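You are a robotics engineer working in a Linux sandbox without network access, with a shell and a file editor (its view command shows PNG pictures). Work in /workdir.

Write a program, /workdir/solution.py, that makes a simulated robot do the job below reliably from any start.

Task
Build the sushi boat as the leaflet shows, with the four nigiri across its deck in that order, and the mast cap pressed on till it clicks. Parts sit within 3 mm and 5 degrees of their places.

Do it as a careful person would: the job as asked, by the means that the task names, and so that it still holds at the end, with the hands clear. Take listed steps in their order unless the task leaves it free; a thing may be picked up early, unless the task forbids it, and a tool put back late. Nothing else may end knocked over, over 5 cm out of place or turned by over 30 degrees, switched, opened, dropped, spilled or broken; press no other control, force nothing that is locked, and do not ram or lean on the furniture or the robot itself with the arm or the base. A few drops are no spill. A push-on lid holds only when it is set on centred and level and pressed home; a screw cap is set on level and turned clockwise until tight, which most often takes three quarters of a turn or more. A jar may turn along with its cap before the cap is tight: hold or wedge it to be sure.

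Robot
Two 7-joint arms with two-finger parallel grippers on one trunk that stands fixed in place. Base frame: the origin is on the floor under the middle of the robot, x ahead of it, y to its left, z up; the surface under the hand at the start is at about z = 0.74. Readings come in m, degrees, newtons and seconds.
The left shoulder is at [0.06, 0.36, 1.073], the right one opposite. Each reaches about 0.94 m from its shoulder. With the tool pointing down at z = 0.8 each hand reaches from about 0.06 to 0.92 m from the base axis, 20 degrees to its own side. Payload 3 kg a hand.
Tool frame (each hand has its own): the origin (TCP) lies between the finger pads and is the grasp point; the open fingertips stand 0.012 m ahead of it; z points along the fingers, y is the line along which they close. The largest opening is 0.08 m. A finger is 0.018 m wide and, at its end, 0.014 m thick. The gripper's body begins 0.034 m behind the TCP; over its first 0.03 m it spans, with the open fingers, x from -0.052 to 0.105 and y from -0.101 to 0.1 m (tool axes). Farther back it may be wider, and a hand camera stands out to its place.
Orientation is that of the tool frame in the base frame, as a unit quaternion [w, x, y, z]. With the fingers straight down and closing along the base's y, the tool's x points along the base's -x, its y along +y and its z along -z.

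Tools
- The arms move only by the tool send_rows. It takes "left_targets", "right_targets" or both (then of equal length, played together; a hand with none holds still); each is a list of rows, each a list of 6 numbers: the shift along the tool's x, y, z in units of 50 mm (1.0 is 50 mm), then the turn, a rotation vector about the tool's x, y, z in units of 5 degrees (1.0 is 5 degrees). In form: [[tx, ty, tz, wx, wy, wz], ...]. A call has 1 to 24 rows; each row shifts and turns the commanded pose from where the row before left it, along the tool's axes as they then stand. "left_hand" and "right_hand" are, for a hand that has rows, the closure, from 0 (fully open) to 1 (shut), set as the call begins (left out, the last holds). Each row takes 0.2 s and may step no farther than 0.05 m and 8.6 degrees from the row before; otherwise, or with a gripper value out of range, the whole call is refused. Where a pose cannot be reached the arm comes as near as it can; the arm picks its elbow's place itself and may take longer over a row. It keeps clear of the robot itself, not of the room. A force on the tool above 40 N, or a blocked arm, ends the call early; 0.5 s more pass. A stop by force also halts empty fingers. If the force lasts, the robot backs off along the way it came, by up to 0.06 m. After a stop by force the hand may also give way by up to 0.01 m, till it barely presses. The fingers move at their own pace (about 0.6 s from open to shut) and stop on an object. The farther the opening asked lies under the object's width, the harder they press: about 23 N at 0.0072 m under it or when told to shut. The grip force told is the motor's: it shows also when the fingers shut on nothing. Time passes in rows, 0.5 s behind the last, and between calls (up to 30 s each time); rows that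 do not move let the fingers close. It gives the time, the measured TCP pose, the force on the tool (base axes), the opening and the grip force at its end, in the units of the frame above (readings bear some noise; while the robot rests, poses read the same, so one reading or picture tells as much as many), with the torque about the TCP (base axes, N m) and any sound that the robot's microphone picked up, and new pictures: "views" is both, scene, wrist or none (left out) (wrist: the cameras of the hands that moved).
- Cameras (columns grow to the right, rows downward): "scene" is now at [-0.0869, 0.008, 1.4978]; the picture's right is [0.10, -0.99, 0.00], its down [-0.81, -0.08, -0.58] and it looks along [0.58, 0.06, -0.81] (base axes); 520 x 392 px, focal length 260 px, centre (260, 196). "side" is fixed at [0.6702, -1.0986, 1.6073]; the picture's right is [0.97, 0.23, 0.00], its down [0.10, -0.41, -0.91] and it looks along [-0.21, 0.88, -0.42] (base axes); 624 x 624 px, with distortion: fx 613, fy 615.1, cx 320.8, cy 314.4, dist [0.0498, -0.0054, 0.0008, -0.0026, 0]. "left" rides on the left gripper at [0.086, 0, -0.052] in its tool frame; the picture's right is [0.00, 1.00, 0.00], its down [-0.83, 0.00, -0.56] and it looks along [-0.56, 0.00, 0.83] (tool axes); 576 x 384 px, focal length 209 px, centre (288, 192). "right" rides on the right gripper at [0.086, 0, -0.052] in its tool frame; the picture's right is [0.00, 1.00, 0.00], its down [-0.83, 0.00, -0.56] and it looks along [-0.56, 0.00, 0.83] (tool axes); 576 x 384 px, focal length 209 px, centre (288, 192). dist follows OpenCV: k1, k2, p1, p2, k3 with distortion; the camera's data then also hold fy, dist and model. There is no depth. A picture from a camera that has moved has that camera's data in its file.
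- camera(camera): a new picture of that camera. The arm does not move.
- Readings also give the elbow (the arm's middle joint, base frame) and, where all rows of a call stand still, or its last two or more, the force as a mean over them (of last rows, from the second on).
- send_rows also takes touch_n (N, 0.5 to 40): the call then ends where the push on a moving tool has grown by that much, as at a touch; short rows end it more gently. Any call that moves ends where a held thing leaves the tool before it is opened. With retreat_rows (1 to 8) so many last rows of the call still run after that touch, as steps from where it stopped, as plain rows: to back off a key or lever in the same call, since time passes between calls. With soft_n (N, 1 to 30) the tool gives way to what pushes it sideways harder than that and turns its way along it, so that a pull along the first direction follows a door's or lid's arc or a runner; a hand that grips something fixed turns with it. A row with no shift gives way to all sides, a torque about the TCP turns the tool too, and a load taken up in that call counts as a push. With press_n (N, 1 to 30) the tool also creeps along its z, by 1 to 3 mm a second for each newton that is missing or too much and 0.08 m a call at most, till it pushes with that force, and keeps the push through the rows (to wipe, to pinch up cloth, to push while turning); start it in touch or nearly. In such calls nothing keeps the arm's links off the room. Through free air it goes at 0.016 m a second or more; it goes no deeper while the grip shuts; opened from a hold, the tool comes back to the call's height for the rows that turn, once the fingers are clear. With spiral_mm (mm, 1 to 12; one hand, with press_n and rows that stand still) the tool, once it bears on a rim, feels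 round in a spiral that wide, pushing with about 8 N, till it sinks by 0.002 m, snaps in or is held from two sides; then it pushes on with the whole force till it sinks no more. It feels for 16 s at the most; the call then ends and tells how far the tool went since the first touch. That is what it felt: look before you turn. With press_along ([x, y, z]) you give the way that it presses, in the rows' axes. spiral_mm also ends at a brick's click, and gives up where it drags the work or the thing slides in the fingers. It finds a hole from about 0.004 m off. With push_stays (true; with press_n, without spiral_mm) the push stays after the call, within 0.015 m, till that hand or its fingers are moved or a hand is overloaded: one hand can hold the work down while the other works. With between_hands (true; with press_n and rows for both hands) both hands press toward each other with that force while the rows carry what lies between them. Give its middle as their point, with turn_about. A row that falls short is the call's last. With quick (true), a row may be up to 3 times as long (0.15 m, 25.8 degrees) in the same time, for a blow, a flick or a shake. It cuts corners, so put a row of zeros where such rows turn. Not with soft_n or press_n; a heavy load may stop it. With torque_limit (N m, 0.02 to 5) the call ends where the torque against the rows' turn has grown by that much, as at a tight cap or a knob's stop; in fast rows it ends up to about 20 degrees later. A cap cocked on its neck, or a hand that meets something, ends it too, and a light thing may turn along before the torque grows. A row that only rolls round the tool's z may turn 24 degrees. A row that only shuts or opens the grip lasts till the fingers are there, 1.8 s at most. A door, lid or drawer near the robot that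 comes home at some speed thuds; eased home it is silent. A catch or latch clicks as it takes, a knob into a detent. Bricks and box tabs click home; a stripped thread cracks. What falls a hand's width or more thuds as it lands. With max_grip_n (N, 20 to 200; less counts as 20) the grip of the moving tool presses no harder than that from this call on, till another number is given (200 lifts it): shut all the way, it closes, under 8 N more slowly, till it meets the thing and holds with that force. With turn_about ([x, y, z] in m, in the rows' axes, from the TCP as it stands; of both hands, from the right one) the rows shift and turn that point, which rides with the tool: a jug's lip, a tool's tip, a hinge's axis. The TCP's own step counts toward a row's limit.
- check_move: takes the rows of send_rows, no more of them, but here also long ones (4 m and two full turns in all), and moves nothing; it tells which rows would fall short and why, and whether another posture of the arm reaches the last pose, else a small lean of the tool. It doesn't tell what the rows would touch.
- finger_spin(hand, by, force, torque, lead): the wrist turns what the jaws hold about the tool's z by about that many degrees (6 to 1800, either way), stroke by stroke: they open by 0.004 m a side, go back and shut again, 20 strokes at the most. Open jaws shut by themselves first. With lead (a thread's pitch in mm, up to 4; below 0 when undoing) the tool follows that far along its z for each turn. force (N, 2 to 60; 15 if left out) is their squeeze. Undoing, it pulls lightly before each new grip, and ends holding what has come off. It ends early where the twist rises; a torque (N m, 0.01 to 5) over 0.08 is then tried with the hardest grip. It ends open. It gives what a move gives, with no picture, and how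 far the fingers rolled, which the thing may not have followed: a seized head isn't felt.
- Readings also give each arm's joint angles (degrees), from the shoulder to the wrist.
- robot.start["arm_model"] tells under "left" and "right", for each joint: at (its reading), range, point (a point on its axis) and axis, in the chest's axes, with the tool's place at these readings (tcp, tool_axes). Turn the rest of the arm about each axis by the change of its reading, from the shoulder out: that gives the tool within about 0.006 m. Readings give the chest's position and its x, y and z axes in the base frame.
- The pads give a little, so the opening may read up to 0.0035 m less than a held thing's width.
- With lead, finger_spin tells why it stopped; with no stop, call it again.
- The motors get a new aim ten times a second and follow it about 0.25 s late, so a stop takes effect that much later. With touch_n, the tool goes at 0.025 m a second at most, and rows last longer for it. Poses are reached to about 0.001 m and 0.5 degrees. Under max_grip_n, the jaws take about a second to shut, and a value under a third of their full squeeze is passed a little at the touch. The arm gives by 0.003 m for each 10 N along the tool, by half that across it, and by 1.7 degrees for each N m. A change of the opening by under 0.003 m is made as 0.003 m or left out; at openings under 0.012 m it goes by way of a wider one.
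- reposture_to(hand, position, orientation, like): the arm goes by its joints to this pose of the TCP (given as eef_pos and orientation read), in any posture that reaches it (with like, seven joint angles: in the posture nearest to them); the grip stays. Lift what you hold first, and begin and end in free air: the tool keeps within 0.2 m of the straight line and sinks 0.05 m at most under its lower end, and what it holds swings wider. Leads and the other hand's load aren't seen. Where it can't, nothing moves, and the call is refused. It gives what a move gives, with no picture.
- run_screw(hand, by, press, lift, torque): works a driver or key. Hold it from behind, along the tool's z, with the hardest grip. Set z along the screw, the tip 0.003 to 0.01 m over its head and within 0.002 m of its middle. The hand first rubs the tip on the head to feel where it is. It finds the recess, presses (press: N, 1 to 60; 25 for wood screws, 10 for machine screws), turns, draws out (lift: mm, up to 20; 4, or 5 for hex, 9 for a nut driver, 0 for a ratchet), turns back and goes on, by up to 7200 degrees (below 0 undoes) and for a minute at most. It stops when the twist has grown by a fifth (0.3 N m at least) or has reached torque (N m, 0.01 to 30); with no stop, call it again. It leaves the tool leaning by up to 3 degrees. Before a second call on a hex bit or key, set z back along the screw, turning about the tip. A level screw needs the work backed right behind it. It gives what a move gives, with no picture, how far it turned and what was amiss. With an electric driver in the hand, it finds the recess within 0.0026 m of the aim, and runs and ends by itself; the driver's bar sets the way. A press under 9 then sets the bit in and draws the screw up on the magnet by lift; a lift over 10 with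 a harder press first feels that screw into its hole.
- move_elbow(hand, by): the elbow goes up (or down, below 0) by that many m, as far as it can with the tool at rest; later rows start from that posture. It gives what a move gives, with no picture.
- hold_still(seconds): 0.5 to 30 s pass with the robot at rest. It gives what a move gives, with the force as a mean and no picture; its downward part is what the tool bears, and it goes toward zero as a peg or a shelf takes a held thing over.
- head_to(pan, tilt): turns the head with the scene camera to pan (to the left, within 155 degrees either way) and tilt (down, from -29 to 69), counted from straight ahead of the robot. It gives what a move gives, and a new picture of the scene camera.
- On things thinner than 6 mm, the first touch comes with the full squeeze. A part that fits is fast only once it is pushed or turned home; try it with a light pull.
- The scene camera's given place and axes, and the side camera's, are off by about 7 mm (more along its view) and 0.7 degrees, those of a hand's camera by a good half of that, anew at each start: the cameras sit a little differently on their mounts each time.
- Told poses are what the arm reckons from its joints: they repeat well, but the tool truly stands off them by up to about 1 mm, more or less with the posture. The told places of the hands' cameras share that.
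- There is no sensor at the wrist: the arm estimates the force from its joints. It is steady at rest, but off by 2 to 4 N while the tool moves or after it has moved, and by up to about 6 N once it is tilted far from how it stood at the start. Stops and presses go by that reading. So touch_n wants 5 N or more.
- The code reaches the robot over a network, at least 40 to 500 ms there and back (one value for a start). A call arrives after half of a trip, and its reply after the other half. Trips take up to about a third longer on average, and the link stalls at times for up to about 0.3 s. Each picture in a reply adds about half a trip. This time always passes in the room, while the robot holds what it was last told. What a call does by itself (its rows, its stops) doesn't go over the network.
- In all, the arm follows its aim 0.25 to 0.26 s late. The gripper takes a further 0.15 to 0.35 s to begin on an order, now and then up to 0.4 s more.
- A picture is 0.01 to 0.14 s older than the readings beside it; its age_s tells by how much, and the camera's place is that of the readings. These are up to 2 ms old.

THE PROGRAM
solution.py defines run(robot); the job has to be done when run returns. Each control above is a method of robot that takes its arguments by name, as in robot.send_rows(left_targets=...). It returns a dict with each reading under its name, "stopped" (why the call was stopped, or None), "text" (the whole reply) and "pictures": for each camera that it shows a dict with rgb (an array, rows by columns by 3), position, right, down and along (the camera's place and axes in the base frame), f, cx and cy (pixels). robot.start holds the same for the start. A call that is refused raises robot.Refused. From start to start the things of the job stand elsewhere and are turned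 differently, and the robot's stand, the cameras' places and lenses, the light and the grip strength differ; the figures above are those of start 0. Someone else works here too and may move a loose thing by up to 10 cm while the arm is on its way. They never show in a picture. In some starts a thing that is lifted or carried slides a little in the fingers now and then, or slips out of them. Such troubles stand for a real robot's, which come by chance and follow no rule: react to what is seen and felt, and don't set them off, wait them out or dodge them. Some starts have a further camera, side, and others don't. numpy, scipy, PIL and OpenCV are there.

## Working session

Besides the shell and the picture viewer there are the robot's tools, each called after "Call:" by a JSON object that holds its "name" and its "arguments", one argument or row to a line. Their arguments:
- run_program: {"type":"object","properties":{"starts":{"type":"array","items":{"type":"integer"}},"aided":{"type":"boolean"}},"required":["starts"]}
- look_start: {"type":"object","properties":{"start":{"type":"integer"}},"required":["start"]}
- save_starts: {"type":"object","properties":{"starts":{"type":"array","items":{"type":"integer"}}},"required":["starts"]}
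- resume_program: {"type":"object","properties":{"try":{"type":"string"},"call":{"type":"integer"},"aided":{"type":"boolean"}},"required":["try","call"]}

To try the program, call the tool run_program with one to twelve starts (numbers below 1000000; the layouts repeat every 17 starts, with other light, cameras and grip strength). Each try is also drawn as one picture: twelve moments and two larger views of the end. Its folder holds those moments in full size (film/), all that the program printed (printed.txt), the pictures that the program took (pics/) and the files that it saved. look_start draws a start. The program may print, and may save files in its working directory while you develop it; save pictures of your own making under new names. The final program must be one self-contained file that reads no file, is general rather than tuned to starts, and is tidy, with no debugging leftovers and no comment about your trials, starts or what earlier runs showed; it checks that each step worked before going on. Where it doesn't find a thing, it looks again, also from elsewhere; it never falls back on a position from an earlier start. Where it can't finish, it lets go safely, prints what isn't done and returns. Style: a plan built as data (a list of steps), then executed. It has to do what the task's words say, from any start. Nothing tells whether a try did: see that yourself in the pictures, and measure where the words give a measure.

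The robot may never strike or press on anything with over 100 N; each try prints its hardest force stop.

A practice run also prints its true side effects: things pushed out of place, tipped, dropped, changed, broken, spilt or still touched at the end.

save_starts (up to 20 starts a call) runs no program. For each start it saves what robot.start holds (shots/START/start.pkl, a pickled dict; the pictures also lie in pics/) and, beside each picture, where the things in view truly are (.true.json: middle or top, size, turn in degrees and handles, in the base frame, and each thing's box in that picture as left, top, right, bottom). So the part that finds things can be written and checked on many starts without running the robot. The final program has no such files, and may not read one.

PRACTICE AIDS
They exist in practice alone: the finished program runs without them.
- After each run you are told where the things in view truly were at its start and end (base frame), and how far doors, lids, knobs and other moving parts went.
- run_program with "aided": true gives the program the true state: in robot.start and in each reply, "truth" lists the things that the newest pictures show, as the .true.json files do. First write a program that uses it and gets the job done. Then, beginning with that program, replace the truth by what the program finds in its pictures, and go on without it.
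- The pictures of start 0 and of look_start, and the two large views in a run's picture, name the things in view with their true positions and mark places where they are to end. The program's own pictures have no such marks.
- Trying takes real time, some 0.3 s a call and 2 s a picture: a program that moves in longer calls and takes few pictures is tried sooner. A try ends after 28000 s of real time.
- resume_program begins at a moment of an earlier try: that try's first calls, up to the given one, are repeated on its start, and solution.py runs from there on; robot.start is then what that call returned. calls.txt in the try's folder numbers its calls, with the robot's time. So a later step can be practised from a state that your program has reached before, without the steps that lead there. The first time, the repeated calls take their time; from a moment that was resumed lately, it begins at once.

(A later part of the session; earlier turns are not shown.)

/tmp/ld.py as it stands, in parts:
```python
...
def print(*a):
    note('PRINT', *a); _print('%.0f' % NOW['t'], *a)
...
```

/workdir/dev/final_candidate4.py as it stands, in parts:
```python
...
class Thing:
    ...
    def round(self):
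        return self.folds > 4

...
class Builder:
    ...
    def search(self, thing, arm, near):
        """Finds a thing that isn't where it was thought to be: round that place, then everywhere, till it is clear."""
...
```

View /workdir/v/d.png

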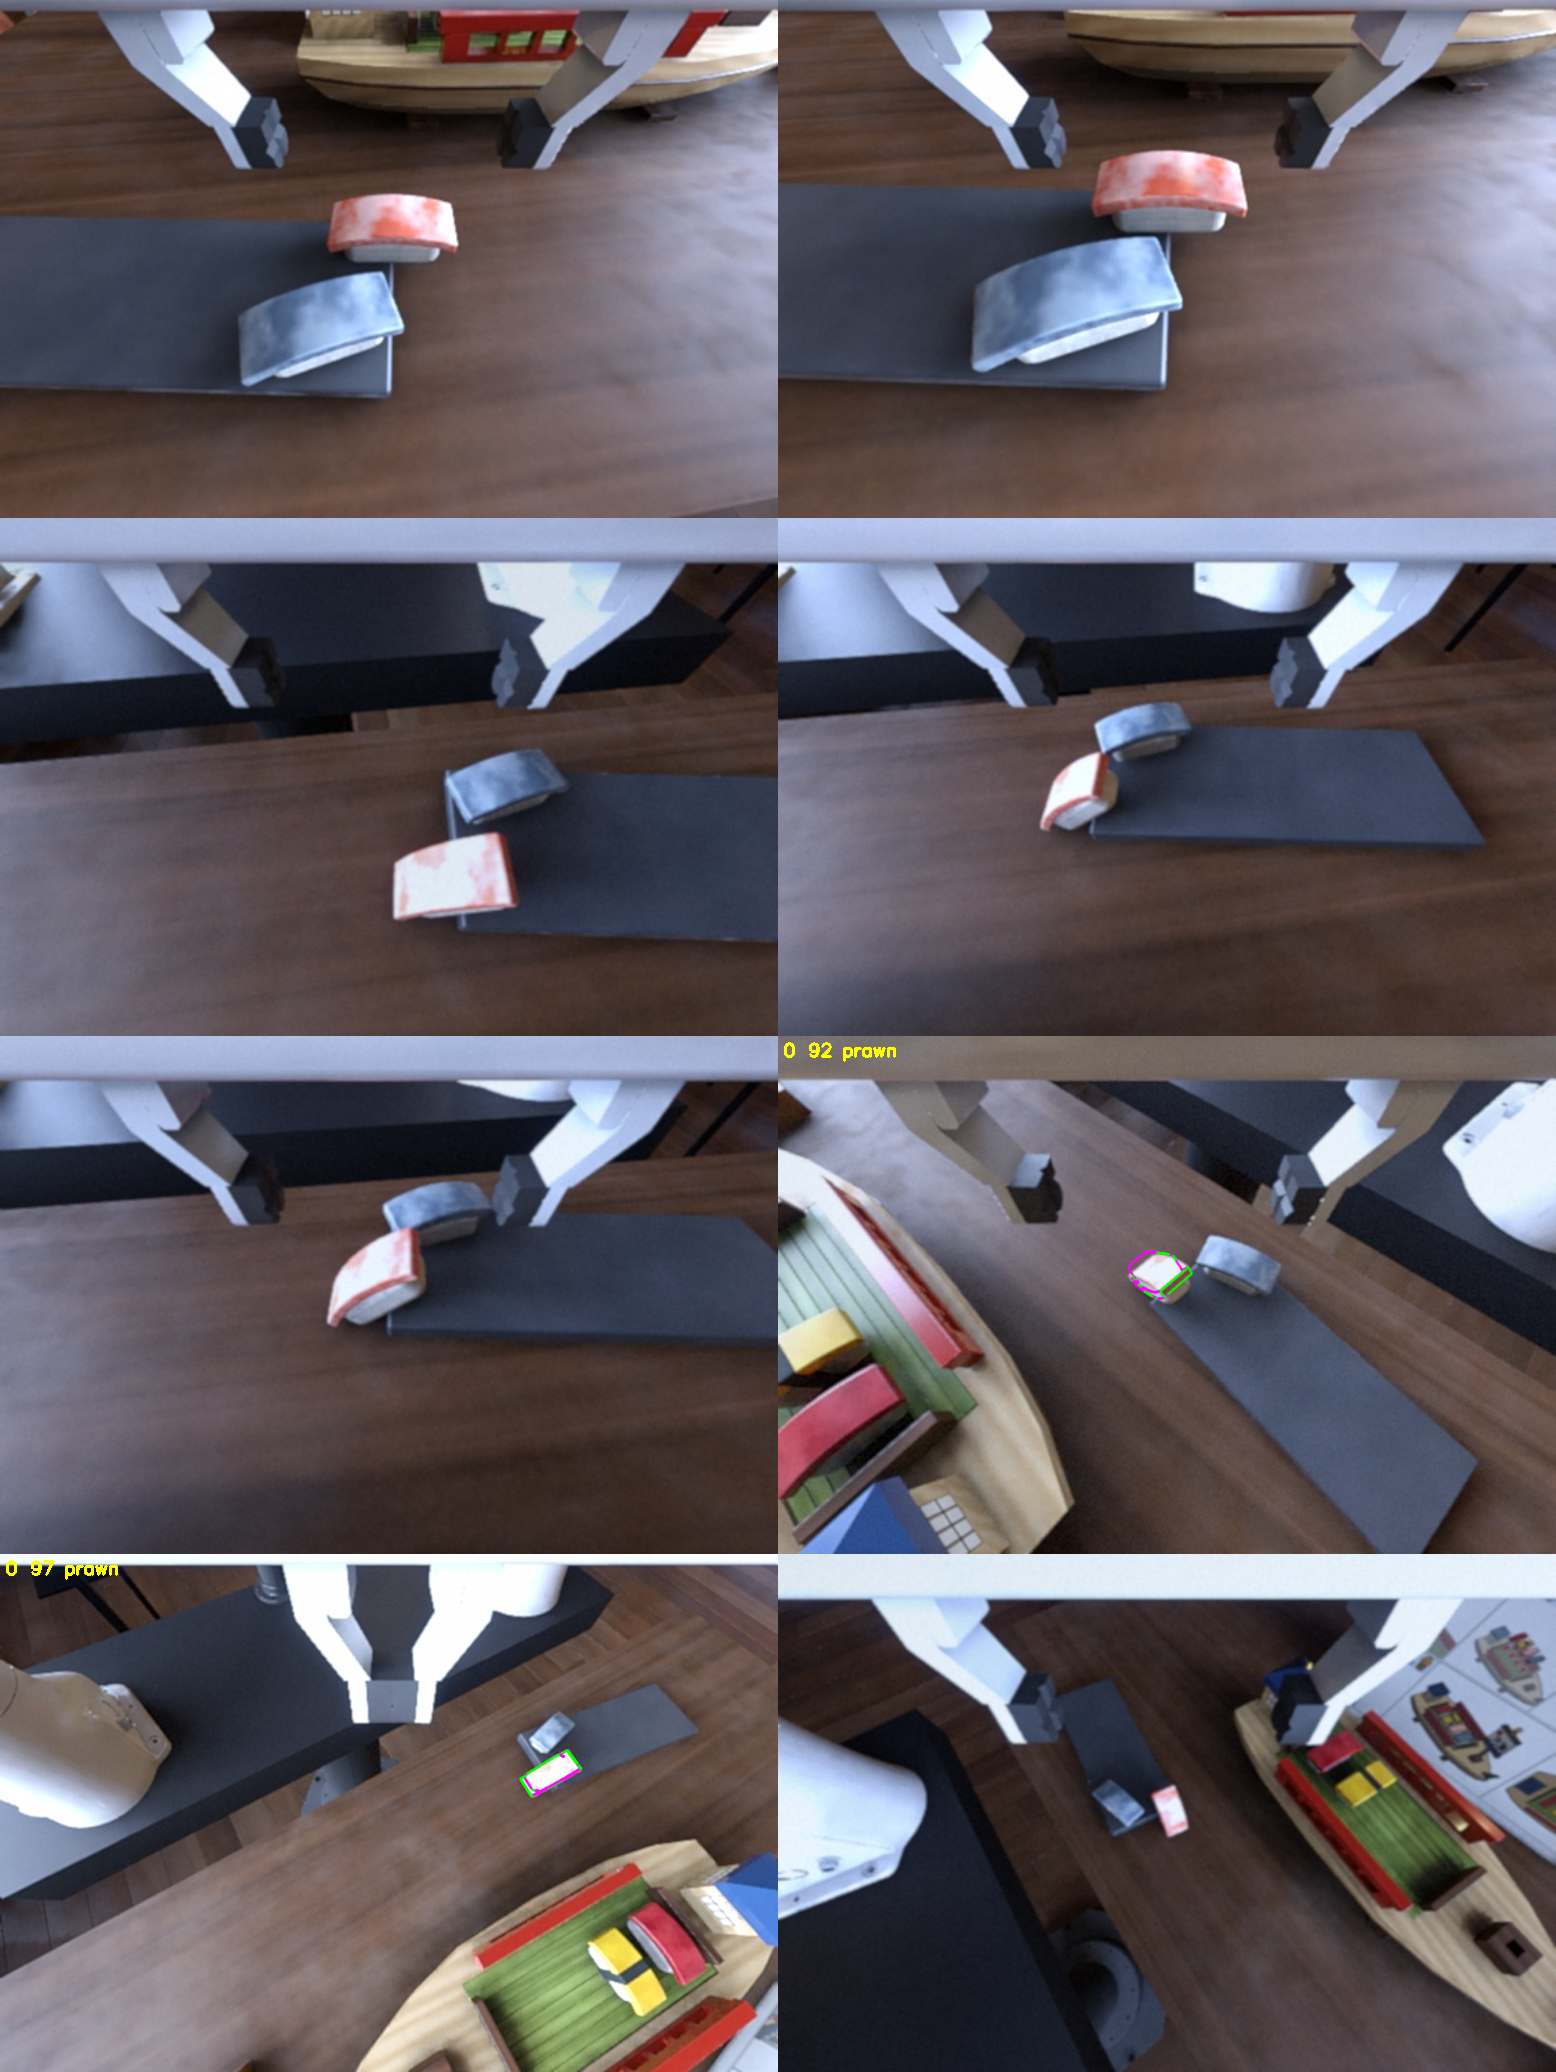

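```bash
cd /workdir; cat > dev/q46.py <<'E'
import re,glob,collections,numpy as np
D=collections.defaultdict(list); bad=[]
for f in sorted(glob.glob('/workdir/runs/0[345]*/log.txt')):
    n=int(f.split('/')[3][:3])
    if n<36: continue
    for l in open(f):
        m=re.search(r'#(\d+) spot (.+?) (\d+) views ratio(\S+) sup(\S+) moved(\d+) err\[(.*?)\] yaw(\S+) tilt(\d+)/(\S+)',l)
        if not m or int(m[1])<14: continue
        name=m[2].replace('other ',''); nv=int(m[3]); e=np.array(m[7].split(),float); 
        wrong=np.linalg.norm(e[:2])>4.5 or (m[10]!='None' and min(abs(int(m[9])-int(m[10])),99)>15)
        if wrong:
            if '198' not in f or int(m[1])<93: bad.append((f.split('/')[3],m[1],name,nv,m[4],m[5],e.tolist(),m[9],m[10]))
        else: D[name,min(nv,5)if nv>3 else 3].append((float(m[5]),float(m[4])))
for k in sorted(D):
    a=np.array(D[k]); print(k,len(a),'sup',np.percentile(a[:,0],[0,2,10,50]).round(2),'ratio',np.percentile(a[:,1],[0,2,10,50]).round(2))
for b in bad: print(*b)
E
python dev/q46.py
```

```text
('cabin', 3) 50 sup [0.73 0.74 0.79 0.82] ratio [0.28 0.41 0.58 0.82]
('cabin', 4) 1 sup [0.6 0.6 0.6 0.6] ratio [1.04 1.04 1.04 1.04]
('cap', 3) 72 sup [0.24 0.26 0.32 0.42] ratio [0.32 0.8  0.87 0.98]
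('cap', 4) 6 sup [0.34 0.35 0.37 0.44] ratio [0.7  0.71 0.76 0.82]
('deck', 3) 54 sup [0.66 0.67 0.75 0.8 ] ratio [0.6  0.69 0.9  0.97]
('deck', 4) 2 sup [0.46 0.47 0.49 0.6 ] ratio [0.9  0.9  0.91 0.94]
('mackerel', 3) 57 sup [0.5  0.58 0.64 0.75] ratio [0.07 0.2  0.36 0.86]
('mackerel', 4) 4 sup [0.51 0.51 0.52 0.58] ratio [0.2  0.24 0.4  0.9 ]
('mackerel', 5) 1 sup [0.76 0.76 0.76 0.76] ratio [1.08 1.08 1.08 1.08]
('omelette', 3) 68 sup [0.45 0.59 0.65 0.77] ratio [0.33 0.64 0.69 0.83]
('omelette', 4) 1 sup [0.66 0.66 0.66 0.66] ratio [0.93 0.93 0.93 0.93]
('omelette', 5) 2 sup [0.71 0.71 0.71 0.73] ratio [0.81 0.81 0.81 0.82]
('prawn', 3) 84 sup [0.49 0.51 0.59 0.74] ratio [0.22 0.32 0.42 0.65]
('prawn', 4) 1 sup [0.74 0.74 0.74 0.74] ratio [0.92 0.92 0.92 0.92]
('prawn', 5) 1 sup [0.73 0.73 0.73 0.73] ratio [0.89 0.89 0.89 0.89]
('railing', 3) 120 sup [0.57 0.6  0.82 0.92] ratio [0.46 0.71 0.89 1.12]
('railing', 4) 16 sup [0.52 0.52 0.53 0.61] ratio [1.05 1.05 1.05 1.09]
('roof', 3) 50 sup [0.44 0.53 0.56 0.62] ratio [0.29 0.65 0.76 0.86]
('roof', 4) 1 sup [0.63 0.63 0.63 0.63] ratio [0.93 0.93 0.93 0.93]
('sail', 3) 1 sup [0.55 0.55 0.55 0.55] ratio [0.2 0.2 0.2 0.2]
('tuna', 3) 68 sup [0.53 0.56 0.67 0.76] ratio [0.4  0.45 0.6  0.81]
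('tuna', 4) 4 sup [0.62 0.63 0.66 0.8 ] ratio [0.81 0.81 0.83 0.88]
('tuna', 5) 1 sup [0.63 0.63 0.63 0.63] ratio [0.7 0.7 0.7 0.7]
036_start16 34 railing 4 0.90 0.43 [6.0, 3.1, 32.4] 0 90
036_start16 40 railing 4 1.09 0.63 [-0.5, 0.6, 2.8] 70 90
038_start58 150 cap 3 0.82 0.17 [-1.0, -1.6, 3.8] 0 85
038_start68 14 deck 3 0.71 0.46 [16.5, -76.4, -0.5] 0 0
038_start68 196 cap 3 1.19 0.42 [-76.6, 61.8, -216.7] 85 0
038_start68 197 cap 4 1.13 0.35 [20.1, 73.1, -164.9] 85 0
038_start68 198 cap 3 1.15 0.47 [41.5, 79.7, -165.0] 85 0
038_start68 199 cap 4 0.27 0.33 [216.1, 157.2, -198.4] 96 0
038_start68 217 cap 3 0.17 0.41 [330.0, 147.5, -215.8] 85 0
038_start68 218 cap 4 0.86 0.35 [286.8, 152.8, -185.6] 31 0
038_start68 219 cap 2 0.48 0.20 [333.0, 143.0, -212.6] 0 0
038_start68 222 cap 12 0.73 0.27 [328.5, 157.1, -194.0] 48 0
038_start68 223 cap 3 0.16 0.25 [343.9, 144.2, -160.3] 85 0
038_start68 226 cap 12 0.76 0.33 [354.8, 162.2, -197.2] 92 0
038_start68 229 cap 12 0.94 0.29 [357.3, 153.9, -192.8] 45 0
038_start68 232 cap 12 1.01 0.32 [357.7, 153.9, -193.1] 45 0
038_start68 235 cap 12 0.79 0.50 [359.6, 146.1, -186.8] 72 0
038_start68 238 cap 12 0.78 0.46 [359.1, 146.6, -186.2] 67 0
038_start82 14 deck 3 0.59 0.45 [37.6, 76.5, -0.6] 0 0
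042_start111 76 tuna 3 0.24 0.34 [-54.5, -48.6, 0.6] 0 0
042_start116 14 deck 3 0.74 0.60 [13.1, 82.5, -0.6] 0 0
042_start84 92 railing 3 1.14 0.84 [0.3, -4.0, 0.4] 0 180
042_start84 300 railing 3 1.14 0.85 [0.7, -3.6, 0.5] 0 180
042_start84 408 railing 3 1.14 0.84 [0.1, -3.0, 0.1] 0 180
042_start84 460 railing 3 1.18 0.85 [0.1, -3.3, 0.4] 0 180
042_start84 564 railing 3 1.17 0.85 [0.4, -2.6, -0.1] 0 180
042_start84 616 railing 3 1.15 0.84 [0.6, -3.6, 0.3] 0 180
042_start84 668 railing 3 1.15 0.84 [-0.3, -3.9, 0.4] 0 180
042_start84 720 railing 3 1.16 0.84 [0.4, -3.8, 0.4] 0 180
042_start84 772 railing 3 1.14 0.84 [0.6, -3.4, 0.4] 0 180
042_start84 824 railing 3 1.15 0.85 [0.4, -3.9, 0.1] 0 180
042_start84 876 railing 3 1.18 0.85 [0.2, -3.6, 0.7] 0 180
042_start84 980 railing 3 1.16 0.85 [0.6, -4.1, 0.8] 0 180
042_start84 1084 railing 3 1.14 0.85 [0.5, -3.5, 0.4] 0 180
045_start129 145 cap 3 0.41 0.33 [-65.8, 81.1, 0.1] 85 86
045_start132 164 cap 3 0.40 0.24 [-51.4, -26.1, -0.3] 85 85
046_start138 179 mackerel 4 0.47 0.40 [6.1, -0.9, 9.6] 102 0
046_start138 180 mackerel 3 0.48 0.44 [-166.3, 54.1, -0.7] 0 0
046_start143 89 prawn 3 0.32 0.55 [-78.0, 29.4, 0.7] 5 0
046_start143 140 cap 3 0.95 0.27 [-3.2, 4.4, 0.3] 85 85
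046_start145 182 omelette 4 0.59 0.41 [0.4, -1.6, 10.8] 35 0
046_start147 83 omelette 4 0.48 0.45 [72.8, -299.7, 46.7] 130 0
046_start147 84 omelette 4 0.51 0.40 [67.2, -301.4, 52.7] 90 0
046_start147 85 omelette 4 0.80 0.40 [64.6, -300.4, 52.4] 90 0
046_start147 86 omelette 3 0.69 0.38 [58.6, -294.9, 52.8] 158 0
046_start147 87 omelette 3 0.65 0.41 [65.4, -296.2, 54.5] 148 0
046_start147 88 omelette 4 0.75 0.44 [64.9, -296.3, 58.2] 143 0
046_start147 89 omelette 4 0.84 0.34 [46.9, -295.1, 51.7] 101 0
046_start147 90 omelette 3 0.84 0.38 [54.6, -296.6, 58.4] 106 0
046_start147 99 omelette 4 0.82 0.49 [56.6, -293.3, 52.3] 107 0
055_start198 91 prawn 4 0.46 0.34 [-0.6, -3.9, 3.9] 124 47
055_start198 92 prawn 4 0.37 0.40 [-1.4, -3.5, 3.4] 130 47
055_start199 14 deck 3 0.26 0.36 [28.6, -4.0, -0.3] 0 0
055_start58 17 deck 3 0.73 0.57 [-68.4, -4.3, -0.1] 0 0
```

```bash
cd /workdir; ls runs/*/rec.pkl | awk -F/ '{print $2}' | tr '\n' ' '; sed -n 120,150p dev/log.py; grep -n "def \|^class " src/b_shape.py; sed -n '/^def deck_shape/,/^def /p' src/e_parts.py; sed -n '/^def nigiri_shape/,/^def /p' src/e_parts.py;  sed -n '/^def hand_shape/,/^def /p' src/e_parts.py; sed -E 's/; the commanded pose.*//' runs/055_start58/log.txt | cut -c1-150 | sed -n 15,45p
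```

```text
015_start3 016_start3 021_start3 025_start10 025_start4 025_start6 026_start10 027_start13 028_start0 029_start35 035_start16 035_start3 036_start16 037_start57 037_start64 041_start100 041_start101 041_start102 041_start103 041_start104 041_start105 041_start106 041_start107 041_start108 041_start109 041_start110 041_start68 042_start106 042_start110 042_start111 042_start112 042_start113 042_start114 042_start116 042_start68 042_start84 043_start84 044_start84 045_start119 045_start123 045_start124 045_start125 045_start127 045_start129 045_start131 045_start132 046_start137 046_start138 046_start139 046_start143 046_start145 046_start147 046_start150 046_start151 048_start170 048_start187 048_start200 048_start201 048_start202 048_start203 048_start204 048_start221 055_start192 055_start195 055_start196 055_start197 055_start198 055_start199 055_start58 055_start84 Builder.__init__ = _init
_run = run
def run(robot):
    t0 = time.process_time()
    try:
        _run(Spy(robot))
    except Exception:
        _print(traceback.format_exc()[-1200:])
    finally:
        b = NOW['b']
        open('log.txt', 'w').write('\n'.join(LOG) + '\n')
        start = {k: v for k, v in robot.start.items() if k != 'pictures'}
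        for k in range(0, len(VIEWS), 60):
            pickle.dump(VIEWS[k:k + 60], open('views%02d.pkl' % (k // 60), 'wb'))
        pickle.dump(dict(rec=REC, settle=SETTLE, start=start, cams={a.side: (a.camera.nominal, a.camera.mount) for a in b.arms}, end=state(b)), open('rec.pkl', 'wb'))
        _print('cpu %.0f s, %d pictures' % (time.process_time() - t0, len(VIEWS)))
wrap(Builder, 'hand_over', lambda b, g: note('HAND OVER', g.load.name, g.side, 'call', NOW.get('call')), lambda r, b, g: note('  handed', *[(a.load.name, delta(a.load, inverse(a.taken.grip.pose), a.load.pose), vs_truth(a.load, a.pose @ a.load.pose)) for a in b.arms if a.load]))
wrap(Builder, 'close_on', lambda b, t, h: t.held and note('  offered', vs_truth(t, h.pose)))
wrap(Builder, 'pull_out', lambda b, t: note('PULL OUT', t.name, 'call', NOW.get('call')))
wrap(Builder, 'shed', lambda b, a: note('SHED', a.load.name, 'gap%.1f' % (a.opening / MM)))
wrap(Builder, 'undone', lambda b, s: note('INSPECT call', NOW.get('call')), lambda r, b, s: note('UNDONE', [x.part for x in r]))
5:class Solid:
8:    def __init__(self, corners, colour=None, smooth=False, drawn=True):
17:    def edges(self):
25:    def surface(self, spacing):
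36:    def hides(self, points, eye):
50:def passes_near(points, eye, middle, radius):
55:def ring(half_x, half_y, z, x=0.0, y=0.0):
59:def block(half_x, half_y, bottom, top, x=0.0, y=0.0):
63:def prism(outline, *heights):
67:def lathe(profile, x=0.0, y=0.0):
72:def mirrored(half):
76:def loop(points):
80:class Edges:
83:    def __init__(self, shape):
98:    def exposed(shape, points, tangents, normals):
105:    def facing(self, eye):
112:class Skin:
115:    def __init__(self, shape):
123:class Shape:
124:    def __init__(self, solids, lines=(), spacing=3.0):
134:    def edges(self):
138:    def skin(self):
142:    def probes(self):
147:    def depth(self, points):
154:    def contains(self, points, margin):
159:    def hides(self, points, eye):
166:    def lowest(self, pose):
169:    def clearance(self, pose, obstacles, limit=0.03):
def deck_shape():
    solids = [Solid(block(104.3, 47.2, 2, 12), 'green'), Solid(block(102.3, 45.2, 0, 2), 'green', drawn=False)]
    solids += [Solid(block(3.9, 35, 13, 28, x), 'walnut') for x in (-100.3, 100.3)]
    return Shape(solids, spacing=4)


def railing_shape():
def nigiri_shape(colour):
    """An arch of topping along y on a rounded block of rice."""
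    top = [(29.8 * u, 25.5 - 6.5 * u * u) for u in np.linspace(-1, 1, 7)]
    under = [(29.8 * u, 19.4 - 5.9 * u * u) for u in np.linspace(-1, 1, 7)]
    solids = [Solid([(x, y, z) for x in (-13, 13) for y, z in top[k:k + 2] + under[k:k + 2]], colour, drawn=False)
              for k in range(6)]
    solids.append(Solid(ring(9, 20.2, 0) + block(11.7, 20.2, 3, 20) + block(9, 23, 3, 20), 'rice', smooth=True))
    if colour == 'omelette':
        solids.append(Solid(block(13.5, 5, 18, 26) + ring(11.3, 5, 2), 'walnut', drawn=False))
    lines = [edge for x in (-13, 13) for edge in loop([(x, y, z) for y, z in top + under[::-1]])]
    lines += [((-13, y, z), (13, y, z)) for y, z in (top[0], top[-1], under[0], under[-1])]
    return Shape(solids, lines)


def mast_shape():
def hand_shape(opening, margin, whole=True):
    """The gripper in its tool frame, grown by the margin except at the pads."""
    solids = [Solid(ring(19 + margin, 101 + margin, margin - 34) + ring(25 + margin, 103 + margin, -104)
                    + ring(32 + margin, 25, -90))]
    if whole:
        camera = [(94 + margin, margin - 50), (106 + margin, -68), (88, -84), (30, -102), (30, margin - 87)]
        solids += [Solid([(x, side * (12 + margin), z) for x, z in camera for side in (-1, 1)]),
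                   Solid(block(11 + margin, 16 + margin, -80, margin - 44, x=-41)),
                   Solid(block(44 + margin, 67 + margin, -140, -104, y=23)),
                   Solid(block(44 + margin, 44 + margin, -190, -104))]
    sections = [[(9, 0, 13.2, 12.3 + margin / 2 * whole), (9, 0, 14.7, -7)],
                [(10, 6, 14.7, -7), (11, 6, 22.6, -19), (11, 3, 26, -34)]]
    for side, section in itertools.product((-1, 1), sections):
        solids.append(Solid([(i * (half + margin / 2), side * (opening / 2 + y), z)
                             for half, inner, outer, z in section for i in (-1, 1)
                             for y in (inner, outer + margin / 2)]))
    return Shape(solids, spacing=6)
  66.6 APPROACH deck right cost0.0 w8 open26 lean0 [100.3 0.0 26.0] call 39
 107.2  #14 spot deck 3 views ratio0.90 sup0.78 moved1 err[-0.2 -0.8 -0.6] yaw-0.2 tilt0/0
 107.2   shows True v16 0.80 col0.246
 107.2 GRASP deck
 117.0   shows True v17 0.83 col0.171
 123.6   stop: stopped in row 6 (right hand): the held thing left the tool; heard None F [0.0 0.7 0.5]
 123.6 PRINT Setback: stopped in row 6 (right hand): the held thing left the tool
 123.6 RECOVER
 124.5  #15 deck ASKEW gap0.0 held 0.10 err[0.4 -1.4 24.1] yaw0.1 tilt0/0
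 124.5 SHED deck gap0.0
 128.6 SEARCH deck
 142.6  #16 spot deck 3 views ratio1.05 sup0.67 moved0 err[-0.3 -0.4 -0.5] yaw-0.0 tilt0/0
 142.6 APPROACH deck left cost0.0 w8 open26 lean0 [100.3 0.0 26.0] call 68
 162.8  #17 spot deck 3 views ratio0.73 sup0.57 moved0 err[-68.4 -4.3 -0.1] yaw0.0 tilt0/0
 162.8   shows False v25 0.12 col-0.007
 162.8 SEARCH deck
 181.0  #18 spot deck 3 views ratio0.98 sup0.66 moved68 err[-0.5 -0.4 0.1] yaw-0.6 tilt0/0
 181.0 PRINT moved: deck 68 at 181.0
 181.0 APPROACH deck left cost0.0 w8 open26 lean0 [100.3 0.0 26.0] call 89
 193.8  #19 spot deck 3 views ratio0.92 sup0.81 moved0 err[-0.2 -0.5 -0.2] yaw-0.4 tilt0/0
 193.8   shows True v31 0.88 col0.216
 193.8 GRASP deck
 203.5   shows True v32 0.80 col0.130
 211.2  #20 deck  held 0.65 err[0.5 -0.4 -0.2] yaw-0.3 tilt0/0
 211.2   gap7.8 force28.1 in hand [-0.4 0.2 -0.4 0.0 -0.0 -0.1]
 211.2 INSERT deck call 107
 221.0  #21 deck  held 0.68 err[0.4 -0.0 -0.2] yaw0.2 tilt0/1
 221.0  #22 hull  0.81>0.83  [0.2 0.4 0.1 -0.0 0.0 0.0] err[-0.3 0.2 0.1] yaw0.2 tilt0/0
 223.7  #23 deck  held 0.71 err[0.7 -0.3 0.4] yaw0.1 tilt0/0
 223.7  #24 hull  0.82>0.82  [0.0 -0.0 0.2 0.0 0.1 0.0] err[-0.3 0.2 0.2] yaw0.2 tilt0/0
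 228.9  #25 deck  held 0.74 err[-0.4 0.0 0.9] yaw0.2 tilt1/1
```

```bash
cd /workdir && md5sum solution.py && wc -l src/*.py && cat src/h_find.py
```

```text
15e8fcd9310dda40d1b3e2e8ce412cc9  solution.py
   101 src/a_base.py
   173 src/b_shape.py
    71 src/c_edges.py
    49 src/c_hues.py
    87 src/d_chain.py
   113 src/e_parts.py
   123 src/f_view.py
   152 src/g_fit.py
   240 src/h_find.py
   256 src/j_arm.py
   101 src/k_kit.py
    68 src/l_scene.py
   186 src/m_plan.py
   587 src/n_job.py
  2307 total


# ---------------------------------------------------------------- finding things

WORK_AREA = np.array([(0.22, -0.7), (0.86, 0.7)])
LEVELS = TABLE + np.array([0, 12, 26, HULL_TOP - 12, HULL_TOP]) * MM
merit_of = itemgetter(1)


class Search:
    """Tries poses of a thing, within a radius of a point, against the colours in some pictures."""

    def __init__(self, thing, views, scene, near=UP, radius=np.inf):
        self.thing, self.shape, self.views, self.scene = thing, thing.shape, views, scene
        self.near, self.radius = near, radius
        skin, probes = self.shape.skin, self.shape.probes
        self.points, self.normals = skin.points[probes], skin.normals[probes]
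        materials, self.layers = np.unique(skin.colours[probes], return_inverse=True)
        self.maps = [view.evidence(materials, scene) for view in views]

    def scores(self, poses):
        """For each pose: the evidence for it, and the most that these pictures could give."""
        if len(poses) > 1000:
            return np.hstack([self.scores(half) for half in np.array_split(poses, 2)])
        total, most = np.zeros((2, len(poses)))
        points, normals = self.points.T.astype(np.float32), self.normals.T.astype(np.float32)
        for view, maps in zip(self.views, self.maps):
            local = view.frame(self.thing) @ poses
            middles = self.middles(local)
            near = view.lens.covers(middles + [0, 0, 2 * self.shape.radius], 0)
            local = local[near].astype(np.float32)
            x, y, z = (local[:, :3, :3] @ points + local[:, :3, 3:]).transpose(1, 0, 2)
            scale = np.float32(view.lens.focal) / np.maximum(z, 0.01)
            columns, rows = (np.clip(value * scale + np.float32(centre + 0.5), 0, int(size - 1)).astype(np.int32)
                             for value, centre, size in zip((x, y), view.lens.centre, view.lens.size))
            facing = -((local[:, None, :3, 3] @ local[:, :3, :3])[:, 0] @ normals + (points * normals).sum(axis=0))
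            weights, values = np.maximum(facing, 0), maps[self.layers, rows, columns]
            share = 1 / np.linalg.norm(middles[near], axis=1) / len(self.layers)
            total[near] += share * (weights * (values + 0.2 * (values != 0))).sum(axis=1)
            most[near] += share * (weights * (values != 0)).sum(axis=1)
        return total, most

    def middles(self, poses):
        return poses[:, :3, :3] @ self.shape.middle + poses[:, :3, 3]

    def possible(self, poses):
        """Those of the poses that are in the work area and not inside another thing; a leaflet faces the robot."""
        middles = self.middles(poses)
        free = ((middles[:, :2] > WORK_AREA[0]) & (middles[:, :2] < WORK_AREA[1] + self.shape.radius / 2)).all(axis=1)
        free &= np.linalg.norm((middles - self.near)[:, :2], axis=1) < self.radius
        points = self.points[:15] @ poses[:, :3, :3].transpose(0, 2, 1) + poses[:, None, :3, 3]
        free &= points[:, :, 2].min(axis=1) > TABLE - 6 * MM
        if self.thing.name == 'leaflet':
            free &= poses[:, 0, 1] > 0.7
        for other in self.scene:
            back = inverse(other.pose)
            free &= ~other.shape.contains(apply(back, middles), 3 * MM)
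            free[free] = other.shape.contains(apply(back, points[free]), -3 * MM).sum(axis=1) < 4
        return poses[free]

    def guesses(self, layer, lifts, lean, count):
        """Poses that put some point of one material on the line of sight through a pixel of its colour."""
        rays, chances = [], []
        for view, maps in zip(self.views, self.maps):
            labels = cv2.connectedComponents((cv2.blur(maps[layer], (3, 3)) > 0.3).astype(np.uint8))[1]
            rows, columns = np.nonzero(labels)
            chances.append(np.minimum(1, (100 / np.bincount(labels.ravel())[labels[rows, columns]]) ** 0.5))
            sights = np.c_[(np.c_[columns, rows] - view.lens.centre) / view.lens.focal, np.ones(len(rows))]
            rays.append(np.c_[np.tile(view.pose[:3, 3], (len(rows), 1)), sights @ view.pose[:3, :3].T])
        rays, chances = np.vstack(rays), np.concatenate(chances)
        if not len(rays):
            return np.zeros((0, 4, 4))
        rays = RANDOM.choice(rays, 8 * count, p=chances / chances.sum())
        resting = [raised(rest, TABLE + lift * MM - self.shape.lowest(rest))
                   for rest in self.thing.rests or [np.eye(4)] for lift in lifts]
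        poses = RANDOM.choice(resting, len(rays))
        spins = Rotation.from_rotvec(np.outer(RANDOM.uniform(0, 2 * np.pi, len(rays)), UP))
        leans = Rotation.from_rotvec(RANDOM.normal(size=(len(rays), 3)) * lean * DEG)
        poses[:, :3, :3] = (spins * leans).as_matrix() @ poses[:, :3, :3]
        points = RANDOM.choice(self.points[self.layers == layer], len(rays))
        points = (poses[:, :3, :3] @ points[..., None])[..., 0] + poses[:, :3, 3]
        reach = (points[:, 2] - rays[:, 2]) / np.minimum(rays[:, 5], -0.01)
        poses[:, :3, 3] += rays[:, :3] + reach[:, None] * rays[:, 3:] - points
        return self.possible(poses)[:count]

    def varied(self, poses, steps):
        """The poses, each shifted and turned about the middle of the thing's colours by its step."""
        result = poses.copy()
        result[:, :3, :3] = Rotation.from_rotvec(steps[:, 3:]).as_matrix() @ poses[:, :3, :3]
        result[:, :3, 3] += steps[:, :3] + (poses - result)[:, :3, :3] @ self.points.mean(axis=0)
        return result

    def climb(self, poses, slack, rounds, brood=32):
        """Moves each pose, again and again, to the mean of the best among others near it."""
        spread = np.tile(slack * FIT_UNITS, (len(poses), 1))
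        for _ in range(rounds):
            steps = RANDOM.normal(size=(len(poses), brood, 6)) * spread[:, None]
            scores = self.scores(self.varied(np.repeat(poses, brood, axis=0), steps.reshape(-1, 6)))[0]
            best = np.take_along_axis(steps, np.argsort(-scores.reshape(-1, brood, 1), axis=1)[:, :6], axis=1)
            poses = self.varied(poses, best.mean(axis=1))
            spread = 0.55 * spread + 0.42 * np.sqrt((best ** 2).mean(axis=1))
        return poses

    def distinct(self, poses, count, distance, angle):
        """The best of the poses, without those that are near a better one."""
        poses, chosen = poses[np.argsort(-self.scores(poses)[0])], []
        while len(poses) and len(chosen) < count:
            chosen.append(poses[0])
            twins = (poses[0] @ self.thing.spins)[:, :3, :3].reshape(-1, 9)
            cosines = ((poses[:, :3, :3].reshape(-1, 9) @ twins.T).max(axis=1) - 1) / 2
            distances = np.linalg.norm(self.middles(poses) - self.middles(poses[:1]), axis=1)
            poses = poses[(distances > distance) | (cosines < np.cos(angle * DEG))]
        return np.reshape(chosen, (-1, 4, 4))

    def alternatives(self, pose):
        """Poses that are easily mistaken for this one: slid along the thing's length, or turned round."""
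        offsets = np.linspace(-0.5, 0.5, 41) * self.shape.radius
        offset = offsets[self.scores(pose @ np.array([shift(x) for x in offsets]))[0].argmax()]
        poses = [pose @ shift(offset)] if abs(offset) > 8 * MM else []
        if self.thing.folds == 1:
            poses.append(pose @ turn('z', 180))
        if tilt_of(pose) > 60:
            poses += [self.varied(pose[None], np.array([[0, 0, 0, 0, 0, k * np.pi / 2]]))[0] for k in (1, 2, 3)]
        return poses

    def edge_matches(self, pose):
        return sum(trace.match(3)[1].sum() for trace in traces(self.thing.at(pose), self.views, self.scene))

    def swept(self, pose):
        """The pose turned about the colour at the thing's tip, with its foot on the table, to where its edges show."""
        tip = self.points.mean(axis=0)
        place = apply(pose, tip)
        tilt = np.arccos(np.clip((place[2] - TABLE - 6 * MM) / tip[2], -1, 1)) / DEG
        poses = np.array([shift(*place) @ turn('z', angle) @ turn('y', tilt) @ shift(*-tip)
                          for angle in range(0, 360, 2)])
        return max(self.possible(poses), key=self.edge_matches, default=pose)

    def slid(self, pose):
        """The pose fitted to the edges, and slid along the thing's length to where most of them show."""
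        trial = self.thing.at(pose)
        fit_resting(trial, self.views, self.scene)
        return max((trial.pose @ shift(x * MM) for x in range(-140, 141, 5)), key=self.edge_matches)

    def candidates(self, lifts, effort, lean, spacing):
        """The poses that suit the colours best; with a spacing (m), no two of them are nearer than that."""
        radius = np.linalg.norm(np.ptp(self.points, axis=0)) / 2
        step = np.clip(radius / MM / 12, min(4, radius / MM / 4), None)
        slack = np.array([step, step, min(step, 3), 8, 8, 15] if self.thing.rests else [step, step, 0, 0, 0, 8])
        counts = 10 * effort * np.bincount(self.layers)
        poses = np.vstack([self.guesses(layer, lifts, lean, count) for layer, count in enumerate(counts)])
        at_first, later = ((spacing / 2, 60), (spacing, 180)) if spacing else ((radius / 2, 30), (radius / 4, 20))
        poses = self.distinct(poses, 24 * effort, *at_first)
        for rounds, count, scale in ((5, 6 * effort, 1), (14, 4 * effort, 0.6)):
            if len(poses):
                poses = self.distinct(self.possible(self.climb(poses, slack * scale, rounds)), count, *later)
        by_edges = {'mast': self.swept, 'leaflet': self.slid}.get(self.thing.name)
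        return [by_edges(pose) for pose in poses[:4]] if by_edges else list(poses)

    def judge(self, pose):
        """The pose fitted to the edges, and how well colours and edges bear it out (0 if they don't).

        Where the thing was last seen, its edges are enough: glare or shade may hide its colours.
        """
        trial = self.thing.at(pose)
        support = fit_resting(trial, self.views, self.scene)
        (total,), (most,) = self.scores(trial.pose[None])
        unmoved = self.thing.pose is not None and np.less(apart(trial.pose, self.thing.pose), (0.004, 5)).all()
        if unmoved and support > 0.5:
            total = max(total, 0.2 * most)
        shown = most > 0.06 * len(self.views) ** 0.5 and support > trial.sharpness
        shown = shown and total > most * (0.15 if support < 0.6 else -0.1) and len(self.possible(trial.pose[None]))
        return trial.pose, (total + 0.2 * most) * support ** 2 * shown


def levelled(thing):
    """The thing's pose set flat on the surface that it seems to rest on."""
    ups = np.vstack([(rest @ thing.spins)[:, 2, :3] for rest in thing.rests or [np.eye(4)]]) @ thing.pose[:3, :3].T
    up = ups[ups[:, 2].argmax()]
    axis = np.cross(up, UP)
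    pose = nudged(thing, np.r_[0, 0, 0, unit(axis) * np.arctan2(np.linalg.norm(axis), up[2]) / DEG])
    lifts = LEVELS - thing.shape.lowest(pose)
    return raised(pose, lifts[np.abs(lifts).argmin()])


def fit_resting(thing, views, scene):
    """Fits a thing to the edges in the pictures, as lying flat unless it clearly leans; gives the support."""
    flat, leaning = thing.at(levelled(thing)), thing.at(thing.pose)
    support, thing.pose = fit(flat, LEVEL, views, scene), flat.pose
    other = 0.92 * fit(leaning, FREE, views, scene) if thing.rests else 0
    distance, angle = apart(leaning.pose, levelled(leaning))
    askew = (angle > 6 or distance > 4 * MM) and not thing.round
    clearly = other > support + (0 if askew else 0.15)
    if clearly and thing.shape.lowest(leaning.pose) > TABLE - 4 * MM:
        support, thing.pose = other, leaning.pose
    return support


def shows(thing, views, scene, edges_alone):
    """Whether the pictures show the thing at its pose. The less its colours show, the more of its edges have to."""
    trial = thing.at(thing.pose)
    adjust({trial: 3 * STEADY}, views, scene)
    support = edge_support(trial, views, scene)
    colour = Search(trial, views, scene).scores(trial.pose[None])[0].item() / len(views)
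    return support > (0.6 * thing.sharpness if colour > 0.025 else 0.5 if colour > 0.004 else edges_alone)


def hole_evidence(railing, views, scene):
    """How far the pictures show dark holes in the foot of a railing (above 0), or plain wood there (below 0)."""
    total = 0
    for view, side in itertools.product(views, (-1, 1)):
        pose = view.frame(railing) @ railing.pose
        points = apply(pose, [(side * (PIN_X + k) * MM, 0, -0.2 * MM) for k in range(-9, 10)])
        pixels_across = 6 * MM * view.lens.focal / points[9, 2] * abs(unit(points[9]) @ pose[:3, 2])
        if pixels_across > 1.5 and view.unhidden(points, [railing, *scene]).all():
            light = sample(view.image, view.lens.project(points)).sum(axis=1) + 0.01
            total += pixels_across * (0.8 - (light[6:-6] / np.minimum(light[:-12], light[12:])).min())
    return total


def right_way_up(railing, views, scene):
    """The pose of a railing, which looks much the same both ways up but for its holes."""
    flipped = railing.at(railing.pose @ shift(z=25 * MM) @ turn('x', 180))
    if hole_evidence(flipped, views, scene) <= hole_evidence(railing, views, scene):
        return railing.pose
    fit(flipped, LEVEL, views, scene)
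    return flipped.pose


def find(thing, views, scene, lifts, near, radius):
    """The pose at which both the colours and the edges show the thing, or None; lifts are heights (mm) to try."""
    search = Search(thing, views, scene, near, radius)
    leaning, spread_out = [(6, 30, 0)] if thing.rests else [], [(6, 0, 0.08)] if radius == np.inf else []
    for effort, lean, spacing in ((2, 0, 0), (6, 0, 0), *leaning, *spread_out):
        poses = search.candidates(lifts, effort, lean, spacing) + ([] if thing.pose is None else [thing.pose])
        best = max(map(search.judge, poses), key=merit_of, default=(None, 0))
        if merit_of(best):
            for _ in range(2):
                best = max([best, *map(search.judge, search.alternatives(best[0]))], key=merit_of)
            return right_way_up(thing.at(best[0]), views, scene) if thing.name in RAILINGS else best[0]
    return None
```

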